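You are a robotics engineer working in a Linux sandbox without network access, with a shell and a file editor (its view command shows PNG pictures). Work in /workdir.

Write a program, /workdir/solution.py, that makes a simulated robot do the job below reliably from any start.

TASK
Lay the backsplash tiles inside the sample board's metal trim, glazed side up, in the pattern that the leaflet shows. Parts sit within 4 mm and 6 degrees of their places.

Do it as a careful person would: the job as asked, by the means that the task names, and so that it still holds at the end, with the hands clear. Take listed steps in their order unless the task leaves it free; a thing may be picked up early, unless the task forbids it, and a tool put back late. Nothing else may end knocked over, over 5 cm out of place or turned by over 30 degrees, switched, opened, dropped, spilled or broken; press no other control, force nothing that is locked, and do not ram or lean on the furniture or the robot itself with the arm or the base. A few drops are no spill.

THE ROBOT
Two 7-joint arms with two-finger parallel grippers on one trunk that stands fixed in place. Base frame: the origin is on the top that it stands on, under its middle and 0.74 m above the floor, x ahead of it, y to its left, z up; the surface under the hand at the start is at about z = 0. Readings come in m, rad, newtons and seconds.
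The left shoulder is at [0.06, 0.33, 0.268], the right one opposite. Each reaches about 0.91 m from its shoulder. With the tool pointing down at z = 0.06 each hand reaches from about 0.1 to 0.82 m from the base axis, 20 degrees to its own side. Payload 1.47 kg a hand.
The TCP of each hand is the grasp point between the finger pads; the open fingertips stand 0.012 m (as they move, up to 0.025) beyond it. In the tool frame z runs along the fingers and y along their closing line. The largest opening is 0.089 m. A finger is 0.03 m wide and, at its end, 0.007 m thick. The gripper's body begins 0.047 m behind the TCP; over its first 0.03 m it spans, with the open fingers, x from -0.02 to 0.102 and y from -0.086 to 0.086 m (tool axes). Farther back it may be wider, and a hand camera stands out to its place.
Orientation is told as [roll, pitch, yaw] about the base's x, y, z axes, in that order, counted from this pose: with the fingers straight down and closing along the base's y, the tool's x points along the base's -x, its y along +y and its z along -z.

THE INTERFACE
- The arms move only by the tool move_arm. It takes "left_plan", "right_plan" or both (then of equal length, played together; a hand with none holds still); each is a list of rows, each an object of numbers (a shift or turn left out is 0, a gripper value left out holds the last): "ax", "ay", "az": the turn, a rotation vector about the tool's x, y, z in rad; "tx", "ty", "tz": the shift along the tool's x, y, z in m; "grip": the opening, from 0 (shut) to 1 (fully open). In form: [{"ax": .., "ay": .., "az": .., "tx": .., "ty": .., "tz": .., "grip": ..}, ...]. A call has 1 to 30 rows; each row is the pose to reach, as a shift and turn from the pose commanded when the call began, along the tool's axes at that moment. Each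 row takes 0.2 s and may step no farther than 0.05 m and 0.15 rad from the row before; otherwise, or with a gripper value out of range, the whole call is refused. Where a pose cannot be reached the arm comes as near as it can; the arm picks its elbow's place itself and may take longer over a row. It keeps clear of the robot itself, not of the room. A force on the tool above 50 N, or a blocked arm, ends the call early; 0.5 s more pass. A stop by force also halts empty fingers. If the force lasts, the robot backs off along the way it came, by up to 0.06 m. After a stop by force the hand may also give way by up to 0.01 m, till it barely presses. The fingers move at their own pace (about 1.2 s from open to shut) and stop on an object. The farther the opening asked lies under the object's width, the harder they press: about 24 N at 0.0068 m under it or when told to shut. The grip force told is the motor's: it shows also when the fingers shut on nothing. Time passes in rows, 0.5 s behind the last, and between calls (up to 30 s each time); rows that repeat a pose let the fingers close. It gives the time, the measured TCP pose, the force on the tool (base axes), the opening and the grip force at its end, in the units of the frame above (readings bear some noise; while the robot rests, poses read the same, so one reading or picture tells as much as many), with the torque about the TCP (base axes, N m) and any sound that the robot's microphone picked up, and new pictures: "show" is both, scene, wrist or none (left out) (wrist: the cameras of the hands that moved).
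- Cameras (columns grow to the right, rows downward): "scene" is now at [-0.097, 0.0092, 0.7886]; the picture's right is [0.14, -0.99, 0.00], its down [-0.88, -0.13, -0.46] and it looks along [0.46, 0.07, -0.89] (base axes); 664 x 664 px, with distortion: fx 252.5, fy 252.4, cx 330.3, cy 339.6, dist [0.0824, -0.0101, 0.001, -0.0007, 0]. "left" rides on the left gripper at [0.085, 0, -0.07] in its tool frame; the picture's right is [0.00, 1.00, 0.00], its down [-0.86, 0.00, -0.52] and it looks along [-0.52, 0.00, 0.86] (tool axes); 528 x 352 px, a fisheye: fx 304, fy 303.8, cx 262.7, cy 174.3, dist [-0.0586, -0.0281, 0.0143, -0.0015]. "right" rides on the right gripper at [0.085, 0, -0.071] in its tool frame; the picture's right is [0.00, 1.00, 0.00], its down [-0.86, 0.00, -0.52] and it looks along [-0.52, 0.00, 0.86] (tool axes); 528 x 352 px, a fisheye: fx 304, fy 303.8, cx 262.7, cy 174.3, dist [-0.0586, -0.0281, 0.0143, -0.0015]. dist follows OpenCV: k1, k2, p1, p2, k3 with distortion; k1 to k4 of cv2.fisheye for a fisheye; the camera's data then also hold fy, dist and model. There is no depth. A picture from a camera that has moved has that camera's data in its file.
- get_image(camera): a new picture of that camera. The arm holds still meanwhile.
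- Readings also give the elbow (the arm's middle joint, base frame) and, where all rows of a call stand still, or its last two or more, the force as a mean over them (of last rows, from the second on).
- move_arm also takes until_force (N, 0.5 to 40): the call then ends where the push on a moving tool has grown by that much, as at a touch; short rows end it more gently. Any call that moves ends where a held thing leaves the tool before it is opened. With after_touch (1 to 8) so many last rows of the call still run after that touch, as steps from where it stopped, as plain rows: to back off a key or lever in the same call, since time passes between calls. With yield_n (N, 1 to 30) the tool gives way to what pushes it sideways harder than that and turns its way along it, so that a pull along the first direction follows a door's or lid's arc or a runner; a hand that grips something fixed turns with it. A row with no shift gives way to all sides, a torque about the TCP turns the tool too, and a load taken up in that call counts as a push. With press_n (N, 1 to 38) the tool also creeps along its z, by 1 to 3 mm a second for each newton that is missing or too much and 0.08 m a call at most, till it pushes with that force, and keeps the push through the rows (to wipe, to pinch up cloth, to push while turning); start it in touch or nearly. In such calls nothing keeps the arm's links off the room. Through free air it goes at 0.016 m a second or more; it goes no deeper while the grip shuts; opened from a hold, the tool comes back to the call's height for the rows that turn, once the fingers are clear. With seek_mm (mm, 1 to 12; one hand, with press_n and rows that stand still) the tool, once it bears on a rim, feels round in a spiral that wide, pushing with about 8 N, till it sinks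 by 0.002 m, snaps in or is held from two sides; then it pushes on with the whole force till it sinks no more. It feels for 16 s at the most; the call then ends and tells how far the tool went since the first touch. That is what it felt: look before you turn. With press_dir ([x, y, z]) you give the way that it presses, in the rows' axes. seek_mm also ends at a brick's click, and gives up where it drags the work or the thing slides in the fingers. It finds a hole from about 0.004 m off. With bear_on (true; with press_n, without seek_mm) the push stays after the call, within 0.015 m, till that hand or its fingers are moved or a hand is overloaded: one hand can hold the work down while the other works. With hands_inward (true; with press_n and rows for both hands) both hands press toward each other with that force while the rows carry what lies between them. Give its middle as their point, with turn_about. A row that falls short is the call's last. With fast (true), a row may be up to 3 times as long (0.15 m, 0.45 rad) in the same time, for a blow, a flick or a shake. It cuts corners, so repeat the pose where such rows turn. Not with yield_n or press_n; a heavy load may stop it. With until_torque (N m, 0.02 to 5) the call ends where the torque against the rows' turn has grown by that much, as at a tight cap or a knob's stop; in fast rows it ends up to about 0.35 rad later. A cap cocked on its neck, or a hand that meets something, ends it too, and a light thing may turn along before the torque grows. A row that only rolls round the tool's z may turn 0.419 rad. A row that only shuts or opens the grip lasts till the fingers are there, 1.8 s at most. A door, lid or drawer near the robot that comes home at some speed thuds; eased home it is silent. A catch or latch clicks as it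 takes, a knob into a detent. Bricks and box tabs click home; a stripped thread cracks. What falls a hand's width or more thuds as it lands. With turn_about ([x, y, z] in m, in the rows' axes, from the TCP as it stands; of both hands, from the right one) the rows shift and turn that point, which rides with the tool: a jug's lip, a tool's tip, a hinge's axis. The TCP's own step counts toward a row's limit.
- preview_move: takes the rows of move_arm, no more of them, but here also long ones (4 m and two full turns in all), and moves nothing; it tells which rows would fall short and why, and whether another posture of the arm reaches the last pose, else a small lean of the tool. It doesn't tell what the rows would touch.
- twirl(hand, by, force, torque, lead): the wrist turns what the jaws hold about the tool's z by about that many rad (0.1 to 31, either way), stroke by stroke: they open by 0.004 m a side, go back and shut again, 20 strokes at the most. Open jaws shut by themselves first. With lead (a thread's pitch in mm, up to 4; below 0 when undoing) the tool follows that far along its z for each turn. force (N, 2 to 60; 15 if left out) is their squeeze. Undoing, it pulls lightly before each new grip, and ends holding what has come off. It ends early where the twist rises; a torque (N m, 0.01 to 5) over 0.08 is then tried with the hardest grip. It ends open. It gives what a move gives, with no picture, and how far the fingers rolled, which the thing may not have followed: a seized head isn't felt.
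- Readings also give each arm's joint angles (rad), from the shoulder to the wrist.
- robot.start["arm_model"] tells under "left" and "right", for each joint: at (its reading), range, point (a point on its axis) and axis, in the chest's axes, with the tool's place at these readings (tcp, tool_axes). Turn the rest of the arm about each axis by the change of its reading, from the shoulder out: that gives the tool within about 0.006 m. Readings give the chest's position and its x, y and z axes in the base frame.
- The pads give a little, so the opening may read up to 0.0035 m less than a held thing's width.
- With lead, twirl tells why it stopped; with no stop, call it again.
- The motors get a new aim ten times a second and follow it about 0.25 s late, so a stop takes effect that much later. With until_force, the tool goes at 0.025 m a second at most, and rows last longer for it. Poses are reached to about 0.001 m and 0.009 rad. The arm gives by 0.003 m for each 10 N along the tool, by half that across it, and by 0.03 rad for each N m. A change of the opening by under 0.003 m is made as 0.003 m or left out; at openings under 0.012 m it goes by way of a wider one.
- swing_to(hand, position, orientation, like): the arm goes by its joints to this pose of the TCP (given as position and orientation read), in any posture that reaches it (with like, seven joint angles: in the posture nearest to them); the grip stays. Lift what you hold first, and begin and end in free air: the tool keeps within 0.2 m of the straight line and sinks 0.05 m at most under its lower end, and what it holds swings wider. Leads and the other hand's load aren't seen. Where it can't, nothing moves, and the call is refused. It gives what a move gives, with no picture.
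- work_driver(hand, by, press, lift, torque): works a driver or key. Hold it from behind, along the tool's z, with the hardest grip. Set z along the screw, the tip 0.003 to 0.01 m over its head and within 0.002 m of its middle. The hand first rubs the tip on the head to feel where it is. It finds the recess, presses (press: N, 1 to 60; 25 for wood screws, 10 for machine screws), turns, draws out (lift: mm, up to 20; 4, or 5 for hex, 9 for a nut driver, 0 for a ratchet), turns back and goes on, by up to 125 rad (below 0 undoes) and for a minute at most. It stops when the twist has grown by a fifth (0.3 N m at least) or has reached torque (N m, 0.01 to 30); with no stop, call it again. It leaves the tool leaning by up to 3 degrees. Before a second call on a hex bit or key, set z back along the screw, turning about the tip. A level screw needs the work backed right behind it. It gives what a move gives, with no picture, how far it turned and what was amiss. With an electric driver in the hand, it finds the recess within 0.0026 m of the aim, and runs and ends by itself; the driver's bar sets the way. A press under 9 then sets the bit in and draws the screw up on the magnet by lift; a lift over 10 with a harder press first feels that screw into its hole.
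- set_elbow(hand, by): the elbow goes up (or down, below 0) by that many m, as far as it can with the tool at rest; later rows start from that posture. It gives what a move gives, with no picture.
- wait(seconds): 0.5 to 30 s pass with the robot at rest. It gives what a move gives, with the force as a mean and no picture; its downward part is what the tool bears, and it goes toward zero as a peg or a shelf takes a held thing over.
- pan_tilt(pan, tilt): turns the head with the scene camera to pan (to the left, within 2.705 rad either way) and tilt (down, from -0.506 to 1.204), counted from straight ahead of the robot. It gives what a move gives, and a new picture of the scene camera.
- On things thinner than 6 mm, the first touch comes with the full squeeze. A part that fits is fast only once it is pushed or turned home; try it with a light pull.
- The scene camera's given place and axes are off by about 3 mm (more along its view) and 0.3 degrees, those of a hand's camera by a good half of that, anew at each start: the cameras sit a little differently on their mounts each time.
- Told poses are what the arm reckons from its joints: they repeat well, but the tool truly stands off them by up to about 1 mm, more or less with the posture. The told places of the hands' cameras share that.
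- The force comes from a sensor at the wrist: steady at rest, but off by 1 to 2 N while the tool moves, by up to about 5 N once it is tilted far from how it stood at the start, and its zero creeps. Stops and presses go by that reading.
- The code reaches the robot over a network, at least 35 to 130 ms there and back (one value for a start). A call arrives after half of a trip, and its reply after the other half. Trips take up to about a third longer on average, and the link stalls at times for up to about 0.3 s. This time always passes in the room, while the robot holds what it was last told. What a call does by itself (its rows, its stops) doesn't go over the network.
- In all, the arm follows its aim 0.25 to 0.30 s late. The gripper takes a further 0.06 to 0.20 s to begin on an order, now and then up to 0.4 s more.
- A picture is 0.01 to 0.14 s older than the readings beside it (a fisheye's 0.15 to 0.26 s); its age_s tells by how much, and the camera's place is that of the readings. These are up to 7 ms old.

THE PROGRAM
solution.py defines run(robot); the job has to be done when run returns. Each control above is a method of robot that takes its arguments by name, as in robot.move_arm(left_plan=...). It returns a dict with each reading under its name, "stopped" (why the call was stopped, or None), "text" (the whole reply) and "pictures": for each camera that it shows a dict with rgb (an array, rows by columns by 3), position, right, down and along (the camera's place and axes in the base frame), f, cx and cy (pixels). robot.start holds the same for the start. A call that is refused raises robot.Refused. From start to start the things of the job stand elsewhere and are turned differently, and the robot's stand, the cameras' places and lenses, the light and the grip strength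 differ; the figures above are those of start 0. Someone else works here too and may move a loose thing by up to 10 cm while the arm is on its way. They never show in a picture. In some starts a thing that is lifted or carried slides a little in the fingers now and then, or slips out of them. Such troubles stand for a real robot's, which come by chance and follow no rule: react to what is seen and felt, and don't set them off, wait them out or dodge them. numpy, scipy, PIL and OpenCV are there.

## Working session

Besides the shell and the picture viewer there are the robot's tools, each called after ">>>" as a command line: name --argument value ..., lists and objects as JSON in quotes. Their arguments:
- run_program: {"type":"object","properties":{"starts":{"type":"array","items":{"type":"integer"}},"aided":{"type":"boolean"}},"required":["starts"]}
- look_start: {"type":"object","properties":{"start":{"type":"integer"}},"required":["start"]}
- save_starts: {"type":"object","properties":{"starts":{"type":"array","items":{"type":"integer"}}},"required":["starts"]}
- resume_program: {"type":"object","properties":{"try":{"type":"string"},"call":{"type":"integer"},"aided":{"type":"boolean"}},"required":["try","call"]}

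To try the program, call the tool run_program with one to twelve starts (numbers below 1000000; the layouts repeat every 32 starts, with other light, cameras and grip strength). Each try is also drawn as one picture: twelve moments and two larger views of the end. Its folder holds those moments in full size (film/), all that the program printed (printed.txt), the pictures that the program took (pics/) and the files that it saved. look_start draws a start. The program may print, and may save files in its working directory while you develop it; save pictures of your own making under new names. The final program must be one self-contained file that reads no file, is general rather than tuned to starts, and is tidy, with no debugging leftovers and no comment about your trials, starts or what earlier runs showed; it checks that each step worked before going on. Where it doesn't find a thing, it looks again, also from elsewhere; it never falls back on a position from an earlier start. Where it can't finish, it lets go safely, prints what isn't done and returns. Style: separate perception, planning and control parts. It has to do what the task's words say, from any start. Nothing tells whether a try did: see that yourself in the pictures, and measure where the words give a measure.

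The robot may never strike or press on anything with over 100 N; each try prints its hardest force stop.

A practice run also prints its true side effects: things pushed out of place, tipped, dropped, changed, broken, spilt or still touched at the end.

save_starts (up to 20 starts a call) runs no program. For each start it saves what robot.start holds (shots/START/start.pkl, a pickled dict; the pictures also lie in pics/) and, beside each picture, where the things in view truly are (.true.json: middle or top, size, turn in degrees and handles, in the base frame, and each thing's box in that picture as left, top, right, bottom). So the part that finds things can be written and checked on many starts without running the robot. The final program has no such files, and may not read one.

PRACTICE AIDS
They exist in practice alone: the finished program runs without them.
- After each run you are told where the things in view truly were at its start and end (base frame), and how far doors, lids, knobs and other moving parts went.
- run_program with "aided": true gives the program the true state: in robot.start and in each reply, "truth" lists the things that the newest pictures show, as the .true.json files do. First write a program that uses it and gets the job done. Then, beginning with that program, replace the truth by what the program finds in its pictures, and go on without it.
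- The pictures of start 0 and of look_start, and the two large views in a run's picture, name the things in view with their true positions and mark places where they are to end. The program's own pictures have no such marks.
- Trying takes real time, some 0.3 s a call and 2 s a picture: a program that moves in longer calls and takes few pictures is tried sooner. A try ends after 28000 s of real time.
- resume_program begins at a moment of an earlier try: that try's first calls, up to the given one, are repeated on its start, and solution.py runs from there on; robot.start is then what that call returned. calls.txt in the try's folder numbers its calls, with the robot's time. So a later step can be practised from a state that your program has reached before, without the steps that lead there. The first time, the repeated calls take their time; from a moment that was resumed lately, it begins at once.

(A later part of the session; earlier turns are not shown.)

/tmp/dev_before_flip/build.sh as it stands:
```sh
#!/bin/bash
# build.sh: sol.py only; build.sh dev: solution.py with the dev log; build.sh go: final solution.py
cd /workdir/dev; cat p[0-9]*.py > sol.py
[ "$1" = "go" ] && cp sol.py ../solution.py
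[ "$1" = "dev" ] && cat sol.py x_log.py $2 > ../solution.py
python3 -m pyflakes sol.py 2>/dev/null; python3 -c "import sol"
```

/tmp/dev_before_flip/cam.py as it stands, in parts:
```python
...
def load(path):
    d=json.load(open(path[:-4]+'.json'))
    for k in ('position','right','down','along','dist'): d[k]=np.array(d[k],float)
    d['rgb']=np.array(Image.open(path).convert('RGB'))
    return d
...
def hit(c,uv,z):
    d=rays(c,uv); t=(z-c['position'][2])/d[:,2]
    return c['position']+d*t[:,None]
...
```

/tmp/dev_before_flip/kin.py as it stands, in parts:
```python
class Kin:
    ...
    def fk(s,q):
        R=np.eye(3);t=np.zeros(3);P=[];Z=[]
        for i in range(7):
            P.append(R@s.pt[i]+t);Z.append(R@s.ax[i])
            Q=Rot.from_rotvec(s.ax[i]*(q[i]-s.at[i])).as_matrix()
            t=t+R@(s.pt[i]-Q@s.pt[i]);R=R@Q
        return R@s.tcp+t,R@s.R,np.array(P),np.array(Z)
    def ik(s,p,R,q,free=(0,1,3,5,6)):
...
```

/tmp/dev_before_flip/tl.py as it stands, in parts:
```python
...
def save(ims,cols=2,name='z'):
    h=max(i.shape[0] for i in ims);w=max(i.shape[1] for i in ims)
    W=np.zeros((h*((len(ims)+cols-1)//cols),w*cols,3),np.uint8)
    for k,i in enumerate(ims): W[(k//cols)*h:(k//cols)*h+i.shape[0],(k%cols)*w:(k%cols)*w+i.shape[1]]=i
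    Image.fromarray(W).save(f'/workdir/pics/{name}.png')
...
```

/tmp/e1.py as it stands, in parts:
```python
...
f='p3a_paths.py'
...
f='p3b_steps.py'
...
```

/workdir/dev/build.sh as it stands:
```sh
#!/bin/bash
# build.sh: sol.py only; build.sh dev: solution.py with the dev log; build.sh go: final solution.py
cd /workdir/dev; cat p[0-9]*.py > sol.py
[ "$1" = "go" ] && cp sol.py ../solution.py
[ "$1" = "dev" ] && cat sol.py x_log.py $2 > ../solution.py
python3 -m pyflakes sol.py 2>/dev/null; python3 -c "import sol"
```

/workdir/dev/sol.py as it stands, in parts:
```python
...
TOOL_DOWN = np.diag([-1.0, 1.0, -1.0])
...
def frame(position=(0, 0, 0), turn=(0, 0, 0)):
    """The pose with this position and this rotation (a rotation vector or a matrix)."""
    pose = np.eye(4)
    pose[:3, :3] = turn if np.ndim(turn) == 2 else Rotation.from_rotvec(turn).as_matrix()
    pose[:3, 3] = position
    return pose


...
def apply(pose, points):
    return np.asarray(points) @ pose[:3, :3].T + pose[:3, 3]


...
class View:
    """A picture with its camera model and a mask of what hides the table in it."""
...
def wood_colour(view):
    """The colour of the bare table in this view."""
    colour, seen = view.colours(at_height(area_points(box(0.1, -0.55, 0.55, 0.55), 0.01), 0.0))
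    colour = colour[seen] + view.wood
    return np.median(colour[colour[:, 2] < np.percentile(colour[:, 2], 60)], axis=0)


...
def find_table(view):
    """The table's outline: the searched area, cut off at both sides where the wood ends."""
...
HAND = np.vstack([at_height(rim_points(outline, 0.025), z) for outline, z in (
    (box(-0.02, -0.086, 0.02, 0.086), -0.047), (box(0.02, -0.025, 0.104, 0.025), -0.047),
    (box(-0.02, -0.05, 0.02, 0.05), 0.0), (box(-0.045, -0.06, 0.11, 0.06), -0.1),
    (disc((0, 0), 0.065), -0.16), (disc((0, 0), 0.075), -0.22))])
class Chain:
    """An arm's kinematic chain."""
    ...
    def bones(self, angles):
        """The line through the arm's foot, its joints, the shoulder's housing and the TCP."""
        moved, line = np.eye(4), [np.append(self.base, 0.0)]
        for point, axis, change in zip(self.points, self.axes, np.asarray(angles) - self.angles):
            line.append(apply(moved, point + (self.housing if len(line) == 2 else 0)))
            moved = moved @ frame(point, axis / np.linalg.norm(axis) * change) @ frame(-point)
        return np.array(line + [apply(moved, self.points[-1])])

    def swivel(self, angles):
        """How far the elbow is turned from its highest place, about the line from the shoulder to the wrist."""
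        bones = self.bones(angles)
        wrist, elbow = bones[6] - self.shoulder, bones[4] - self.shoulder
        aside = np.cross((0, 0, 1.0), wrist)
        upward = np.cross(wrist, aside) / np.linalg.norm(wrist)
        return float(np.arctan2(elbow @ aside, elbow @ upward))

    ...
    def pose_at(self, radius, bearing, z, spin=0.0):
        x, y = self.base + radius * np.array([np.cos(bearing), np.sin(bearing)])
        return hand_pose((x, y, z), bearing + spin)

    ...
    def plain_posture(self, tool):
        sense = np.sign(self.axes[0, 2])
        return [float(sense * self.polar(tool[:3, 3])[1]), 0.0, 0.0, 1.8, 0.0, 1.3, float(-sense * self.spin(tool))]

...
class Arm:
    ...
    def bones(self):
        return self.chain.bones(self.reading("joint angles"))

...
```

View /workdir/runs/021_start27/film.png

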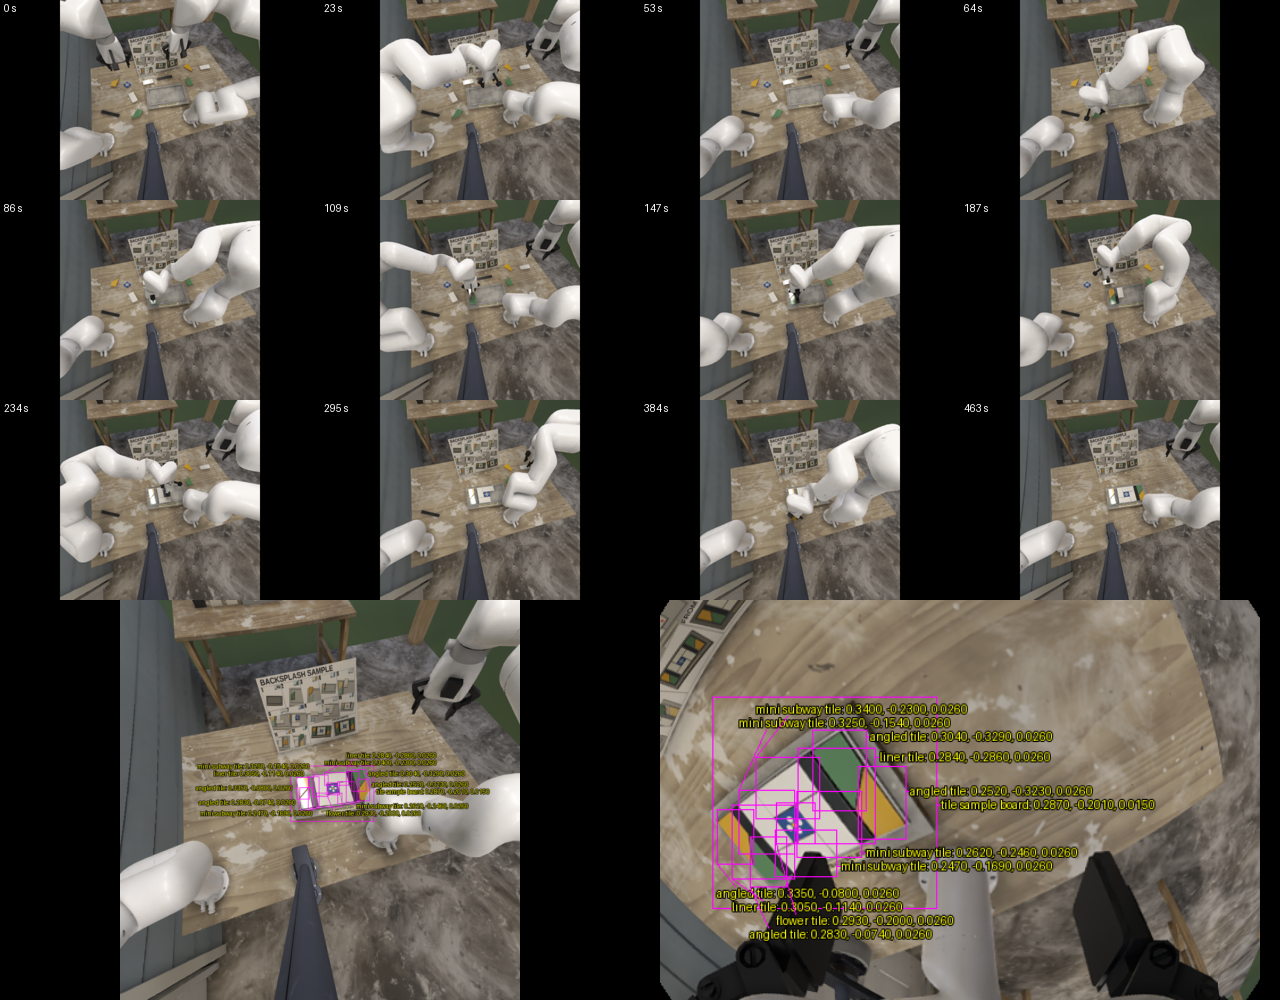

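```bash
cd /workdir; dev/build.sh dev; cat dev/x_log.py; ls keep/r21/27/pics | head -12; cat dev/cam.py
```

```text
# ---- development log (not part of the final program)
import json as _json, time as _time, traceback as _tb
_LOG, _TXT = [], []
def _d(p): return 'None' if p is None else '(%.1f %.1f %.1f | %.2f t%.1f)'%(*(p[:3,3]*1000),np.degrees(yaw_of(p)),np.degrees(tilt_of(p)))
def _f(p): return 'None' if p is None else str((p[:3,3]*1000).round(1))+str(np.degrees(Rotation.from_matrix(p[:3,:3]).as_rotvec()).round(1))
def _say(*a): _TXT.append(' '.join(map(str,a)))
def _fmt(x):
    if isinstance(x,Tile): return f'{x.kind}{_d(x.pose)}q{x.quality:.2f}'
    if isinstance(x,np.ndarray): return _d(x) if x.shape==(4,4) else str(x.round(4))
    if isinstance(x,Arm): return x.name
    if isinstance(x,Carry): return f'Carry {x.side} {_fmt(x.tile)} hold{_d(x.grasp.hold)} o{x.grasp.opening:.3f} c{x.grasp.cost:.2f} to{_d(x.target)} slot {x.slot}'
    if isinstance(x,Toppling): return f'Toppling {x.side} {_fmt(x.tile)} from{_d(x.touch)} to{_d(x.end)}'
    if isinstance(x,Turnover): return f'Turnover {x.side} {_fmt(x.tile)} hold{_d(x.grasp.hold)}'
    if isinstance(x,Drag): return f'Drag {x.side} {_fmt(x.tile)} touch{_d(x.touch)} by {x.shift.round(4)}'
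    if isinstance(x,Fit): return f'Fit{_d(x.pose)} mount {_f(x.mount)} q{x.quality:.2f}'
    if isinstance(x,(View,Scene)): return '.'
    if isinstance(x,(list,tuple)): return '['+', '.join(map(_fmt,x))+']' if not (x and isinstance(x[0],Solid)) else '.'
    return str(x)
_depth=[0]
def _trace(owner,name,args=True):
    f=owner[name] if isinstance(owner,dict) else getattr(owner,name)
    def g(*a,**k):
        shown=' '.join(_fmt(x) for x in a if not isinstance(x,Job)) if args else ''
        if not isinstance(owner,dict): _say(' '*_depth[0]+name,shown)
        _depth[0]+=1
        try: r=f(*a,**k)
        finally: _depth[0]-=1
        if isinstance(owner,dict): _say(' '*_depth[0]+name,shown,'->',_fmt(r))
        elif r is not None: _say(' '*_depth[0]+'->',_fmt(r))
        return r
    if isinstance(owner,dict): owner[name]=g
    else: setattr(owner,name,g)
for _n in 'fill carry drag pick insert seat set_down put_away turn_over topple take_over review refute lose search peek check_board move_board calibrate feels_laid'.split(): _trace(Job,_n)
for _n in 'calibrate_hand find_board find_leaflet find_table choose_tiles refit_board'.split(): _trace(globals(),_n,False)
for _n in ('refit_held',): _trace(globals(),_n)
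_ep=entry_pose
def entry_pose(sc,slot,bl):
    r=_ep(sc,slot,bl);_say(' '*_depth[0]+'entry',((r-slot_pose(PATTERN[slot]))[:2,3]*1000).round(1),'after',[((b-slot_pose(PATTERN[slot]))[:3,3]*1000).round(1) for b in bl[-1:]]);return r
_rl=refit_laid
def _o(slot,p): return 'None' if p is None else '%.1f,%.1f,%.1f'%(*((p-slot_pose(PATTERN[slot]))[:2,3]*1000),np.degrees(wrap(yaw_of(p)-PATTERN[slot].yaw,np.pi/2)))
def refit_laid(v,sc,slot,sh):
    r=_rl(v,sc,slot,sh);_say(' '*_depth[0]+('laid' if sh>0.002 else 'neighbour'),slot,_o(slot,sc.laid[slot]),'->',_o(slot,r));return r
_update=Job.update
def _upd(self,view,tile,*a,**k):
    b=tile.pose; f=locate_tile(view,tile.kind,tile.pose,self.scene.supports(tile),*(a or (k.get('shift',0.009),k.get('turn',0.12))))
    ok=confirms(f,tile)
    if ok: tile.pose=f.pose
    _say(' '*_depth[0]+'update',tile.kind,_d(b),'->',_fmt(f),'on board',_d(inverse(self.scene.board)@f.pose) if outside_by(footprint(self.scene.board,TRIM_INSIDE),f.pose[:2,3])<0 else '');return ok
Job.update=_upd
_settle=Arm.settle
def _st(self,pose,*a,**k):
    n=len(_LOG);e=inverse(pose)@self.pose;_settle(self,pose,*a,**k);_say(' '*_depth[0]+'settle',len(_LOG)-n,_f(e),'->',_f(inverse(pose)@self.pose))
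Arm.settle=_st
_call=Link.call
def _lcall(self,name,**k):
    _q=self.readings.get(k.get('hand','')+'_joint angles');_t=self.readings['time_s']
    try: r=_call(self,name,**k)
    except self.robot.Refused as e:
        _LOG.append({'name':name,'refused':str(e)});_say(' '*_depth[0]+f'#{len(_LOG)} REFUSED',name,e);raise
    _LOG.append({'name':name,'args':k,'reply':{a:b for a,b in r.items() if a not in('pictures',)}})
    if name=='preview_move' and 'every row is in reach' not in r['text']: _say(' '*_depth[0]+f'#{len(_LOG)} preview:',r['text'][:300])
    if name in('set_elbow','swing_to'): _say(' '*_depth[0]+f'#{len(_LOG)}',name,k['hand'],_q,'->',r[k['hand']+'_joint angles'],'%.1fs'%(r['time_s']-_t),r['text'][:60].replace('\n',' '))
    if name=='get_image': _say(' '*_depth[0]+f'#{len(_LOG)} picture',k['camera'],'t',self.readings['time_s'])
    if r.get('stopped') or 'press_n' in k or 'sound' in str(r.keys()):
        h='left' if 'left_plan' in k else 'right'
        _say(' '*_depth[0]+f'#{len(_LOG)} stop:',r.get('stopped'),r.get(h+'_position'),'F',r.get(h+'_wrist_force'),'T',r.get(h+'_wrist_torque'),'w',r.get(h+'_grip_width'),[ (a,b) for a,b in r.items() if 'sound' in a])
    return r
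Link.call=_lcall
_do0=Job.do
def _do1(self):
    try: _do0(self)
    except CannotFinish: raise
    except Exception: print(_tb.format_exc()[-900:]);raise
Job.do=_do1
_run=run
def run(robot):
    np.set_printoptions(suppress=True,linewidth=200)
    try: _run(robot)
    except Exception: print(_tb.format_exc()[-900:])
    finally:
        open('trace.txt','w').write('\n'.join(_TXT)+'\n');_json.dump(_LOG,open('log.json','w'),default=lambda o:np.asarray(o).tolist())
        import pickle as _p; _p.dump(robot.start,open('start.pkl','wb'))
    c=lambda w:sum(l.strip().startswith(w) for l in _TXT)
    print({w:c(w) for w in('carry','drag','turn_over','topple','set_down','lose','review','check_board','feels_laid')},'blocked',sum('after [a' in l for l in _TXT),'stops',sum('stop:' in l for l in _TXT))
000_left.json
000_left.png
000_right.json
000_right.png
000_scene.json
000_scene.png
006_scene.json
006_scene.png
007_left.json
007_left.png
008_right.json
008_right.png
import numpy as np, json, cv2
from PIL import Image
def load(path):
    d=json.load(open(path[:-4]+'.json'))
    for k in ('position','right','down','along','dist'): d[k]=np.array(d[k],float)
    d['rgb']=np.array(Image.open(path).convert('RGB'))
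    return d
def project(c,P):
    P=np.asarray(P,float)-c['position']
    x=P@c['right'];y=P@c['down'];z=P@c['along']
    k=c['dist']
    if c['model']=='fisheye':
        r=np.hypot(x,y)+1e-12; th=np.arctan2(r,z); t2=th*th
        td=th*(1+t2*(k[0]+t2*(k[1]+t2*(k[2]+t2*k[3]))))
        u=x/r*td;v=y/r*td
    else:
        x=x/z;y=y/z;r2=x*x+y*y
        g=1+r2*(k[0]+r2*(k[1]+r2*k[4]))
        u=x*g+2*k[2]*x*y+k[3]*(r2+2*x*x); v=y*g+k[2]*(r2+2*y*y)+2*k[3]*x*y
    return np.stack([c['f']*u+c['cx'],c['fy']*v+c['cy']],-1)
def rays(c,uv):
    uv=np.asarray(uv,float).reshape(-1,1,2)
    K=np.array([[c['f'],0,c['cx']],[0,c['fy'],c['cy']],[0,0,1]])
    n=(cv2.fisheye.undistortPoints(uv,K,c['dist']) if c['model']=='fisheye' else cv2.undistortPoints(uv,K,c['dist'])).reshape(-1,2)
    d=n[:,:1]*c['right']+n[:,1:]*c['down']+c['along']
    return d/np.linalg.norm(d,axis=1,keepdims=True)
def hit(c,uv,z):
    d=rays(c,uv); t=(z-c['position'][2])/d[:,2]
    return c['position']+d*t[:,None]
def rect(c,o,ex,ey,w,h,res):
    a,b=np.meshgrid(np.arange(w)*res,np.arange(h)*res)
    P=np.array(o)+a[...,None]*np.array(ex)+b[...,None]*np.array(ey)
    uv=project(c,P).astype(np.float32)
    return cv2.remap(c['rgb'],uv[...,0],uv[...,1],cv2.INTER_CUBIC)
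def tri(cs,uvs):
    A=np.zeros((3,3));b=np.zeros(3)
    for c,uv in zip(cs,uvs):
        d=rays(c,uv)[0];M=np.eye(3)-np.outer(d,d);A+=M;b+=M@c['position']
    return np.linalg.solve(A,b)
```

```bash
cd /workdir/dev; python3 - <<'E'
from tl import *
fs=sorted(glob.glob('../keep/r21/27/pics/*scene.png'))
print(fs)
save([np.array(Image.open(f).convert('RGB')) for f in fs[:2]],2)
E
```

```text
['../keep/r21/27/pics/000_scene.png', '../keep/r21/27/pics/006_scene.png', '../keep/r21/27/pics/036_scene.png', '../keep/r21/27/pics/037_scene.png', '../keep/r21/27/pics/038_scene.png']
```

View /workdir/pics/z.png

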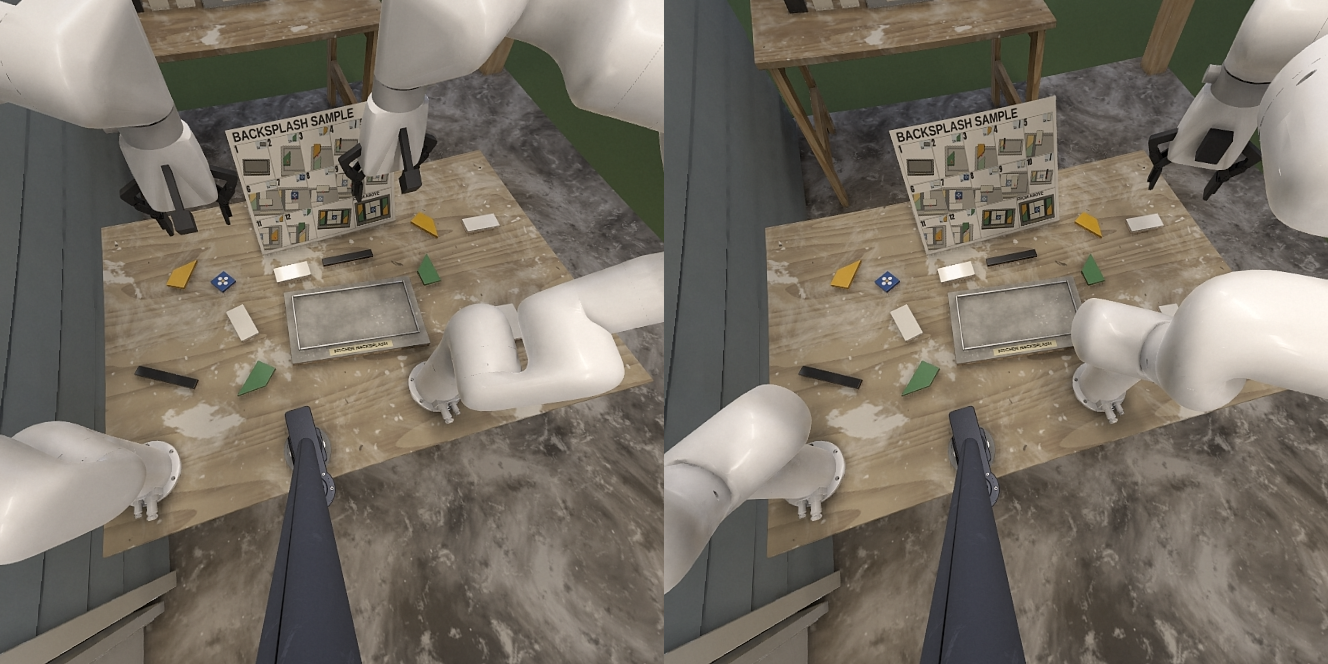

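>>> run_program --starts '[27]'

```text
start 27: the program ran to its end; ended at 463 s after 314 calls; force stops 0; side effects: pressed on porch siding with the arm or base; picture: runs/022_start27/film.png
truly, at the start (base frame, m): tile sample board middle [0.288, -0.201, 0.015], turned -97.0 degrees; angled tile middle [0.383, -0.446, 0.006], turned -89.0 degrees; angled tile middle [0.564, 0.213, 0.006], turned -118.0 degrees; liner tile middle [0.486, -0.246, 0.006], turned -3.0 degrees; mini subway tile middle [0.36, 0.084, 0.006], turned -76.0 degrees; mini subway tile middle [0.492, -0.668, 0.006], turned -5.0 degrees; flower tile middle [0.503, 0.111, 0.006], turned -57.0 degrees; mini subway tile middle [0.481, -0.08, 0.006], turned -180.0 degrees; mini subway tile middle [0.165, -0.588, 0.006], turned -95.0 degrees; liner tile middle [0.263, 0.281, 0.006], turned 149.0 degrees; angled tile middle [0.532, -0.519, 0.006], turned 124.0 degrees; angled tile middle [0.189, 0.079, 0.006], turned 49.0 degrees; leaflet middle [0.671, -0.219, 0.133], turned -88.0 degrees
truly, at the end (base frame, m): tile sample board middle [0.288, -0.201, 0.015], turned -97.0 degrees; angled tile middle [0.304, -0.33, 0.026], turned 83.0 degrees; angled tile middle [0.334, -0.08, 0.026], turned 83.0 degrees; liner tile middle [0.306, -0.113, 0.026], turned 83.0 degrees; mini subway tile middle [0.326, -0.152, 0.026], turned -97.0 degrees; mini subway tile middle [0.263, -0.247, 0.026], turned 83.0 degrees; flower tile middle [0.295, -0.2, 0.026], turned -99.0 degrees; mini subway tile middle [0.247, -0.17, 0.026], turned 173.0 degrees; mini subway tile middle [0.341, -0.231, 0.026], turned -7.0 degrees; liner tile middle [0.283, -0.286, 0.026], turned 83.0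 degrees; angled tile middle [0.252, -0.323, 0.026], turned -97.0 degrees; angled tile middle [0.284, -0.073, 0.026], turned -97.0 degrees
All tiles are laid.
{'carry': 12, 'drag': 0, 'turn_over': 0, 'topple': 0, 'set_down': 1, 'lose': 0, 'review': 0, 'check_board': 1, 'feels_laid': 0} blocked 0 stops 13
```

```bash
cd /workdir/dev; python3 - <<'E'
from tl import *
from cam import hit
c=load('../keep/r21/27/pics/006_scene.png')
print('wall foot',hit(c,[(143,208),(135,170),(172,560),(170,500)],-0.74).round(3))
print('table',hit(c,[(102,228),(104,555),(486,151),(105,380)],0).round(3))
E
grep -h "find_table" -A2 ../keep/r18/*/trace.txt ../keep/r19/*/trace.txt ../keep/r20/*/trace.txt | tr -d '\n' | sed 's/find_table/\n/g' | cut -c1-110
```

```text
wall foot [[ 1.74  0.6  -0.74]
 [ 2.08  0.62 -0.74]
 [-0.12  0.61 -0.74]
 [ 0.08  0.6  -0.74]]
table [[ 0.8   0.42  0.  ]
 [-0.06  0.43  0.  ]
 [ 0.78 -0.84 -0.  ]
 [ 0.3   0.43  0.  ]]

  -> [[-0.06  -0.62 ] [ 0.78  -0.62 ] [ 0.78   0.605]--
  -> [[-0.06  -0.62 ] [ 0.78  -0.62 ] [ 0.78   0.605]--
  -> [[-0.06  -0.675] [ 0.78  -0.675] [ 0.78   0.56 ]--
  -> [[-0.06  -0.615] [ 0.78  -0.615] [ 0.78   0.61 ]--
  -> [[-0.06  -0.42 ] [ 0.78  -0.42 ] [ 0.78   0.795]--
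  -> [[-0.06  -0.715] [ 0.78  -0.715] [ 0.78   0.515]--
  -> [[-0.06  -0.515] [ 0.78  -0.515] [ 0.78   0.715]--
  -> [[-0.06  -0.715] [ 0.78  -0.715] [ 0.78   0.515]--
  -> [[-0.06  -0.515] [ 0.78  -0.515] [ 0.78   0.715]--
  -> [[-0.06  -0.655] [ 0.78  -0.655] [ 0.78   0.57 ]--
  -> [[-0.06  -0.515] [ 0.78  -0.515] [ 0.78   0.725]--
  -> [[-0.06  -0.615] [ 0.78  -0.615] [ 0.78   0.61 ]--
  -> [[-0.06  -0.625] [ 0.78  -0.625] [ 0.78   0.615]--
  -> [[-0.06  -0.555] [ 0.78  -0.555] [ 0.78   0.67 ]--
  -> [[-0.06  -0.51 ] [ 0.78  -0.51 ] [ 0.78   0.725]--
  -> [[-0.06  -0.62 ] [ 0.78  -0.62 ] [ 0.78   0.605]--
  -> [[-0.06  -0.715] [ 0.78  -0.715] [ 0.78   0.515]--
  -> [[-0.06  -0.615] [ 0.78  -0.615] [ 0.78   0.615]--
  -> [[-0.06  -0.52 ] [ 0.78  -0.52 ] [ 0.78   0.715]--
  -> [[-0.06  -0.67 ] [ 0.78  -0.67 ] [ 0.78   0.555]--
  -> [[-0.06 -0.62] [ 0.78 -0.62] [ 0.78  0.62]--
  -> [[-0.06  -0.675] [ 0.78  -0.675] [ 0.78   0.56 ]--
  -> [[-0.06 -0.61] [ 0.78 -0.61] [ 0.78  0.62]--
  -> [[-0.06 -0.66] [ 0.78 -0.66] [ 0.78  0.51]--
  -> [[-0.06 -0.61] [ 0.78 -0.61] [ 0.78  0.61]--
  -> [[-0.06  -0.625] [ 0.78  -0.625] [ 0.78   0.615]--
  -> [[-0.06 -0.66] [ 0.78 -0.66] [ 0.78  0.57]--
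  -> [[-0.06  -0.615] [ 0.78  -0.615] [ 0.78   0.615]--
  -> [[-0.06  -0.405] [ 0.78  -0.405] [ 0.78   0.795]--
  -> [[-0.06 -0.71] [ 0.78 -0.71] [ 0.78  0.51]--
  -> [[-0.06  -0.515] [ 0.78  -0.515] [ 0.78   0.715]--
  -> [[-0.06  -0.71 ] [ 0.78  -0.71 ] [ 0.78   0.515]
```

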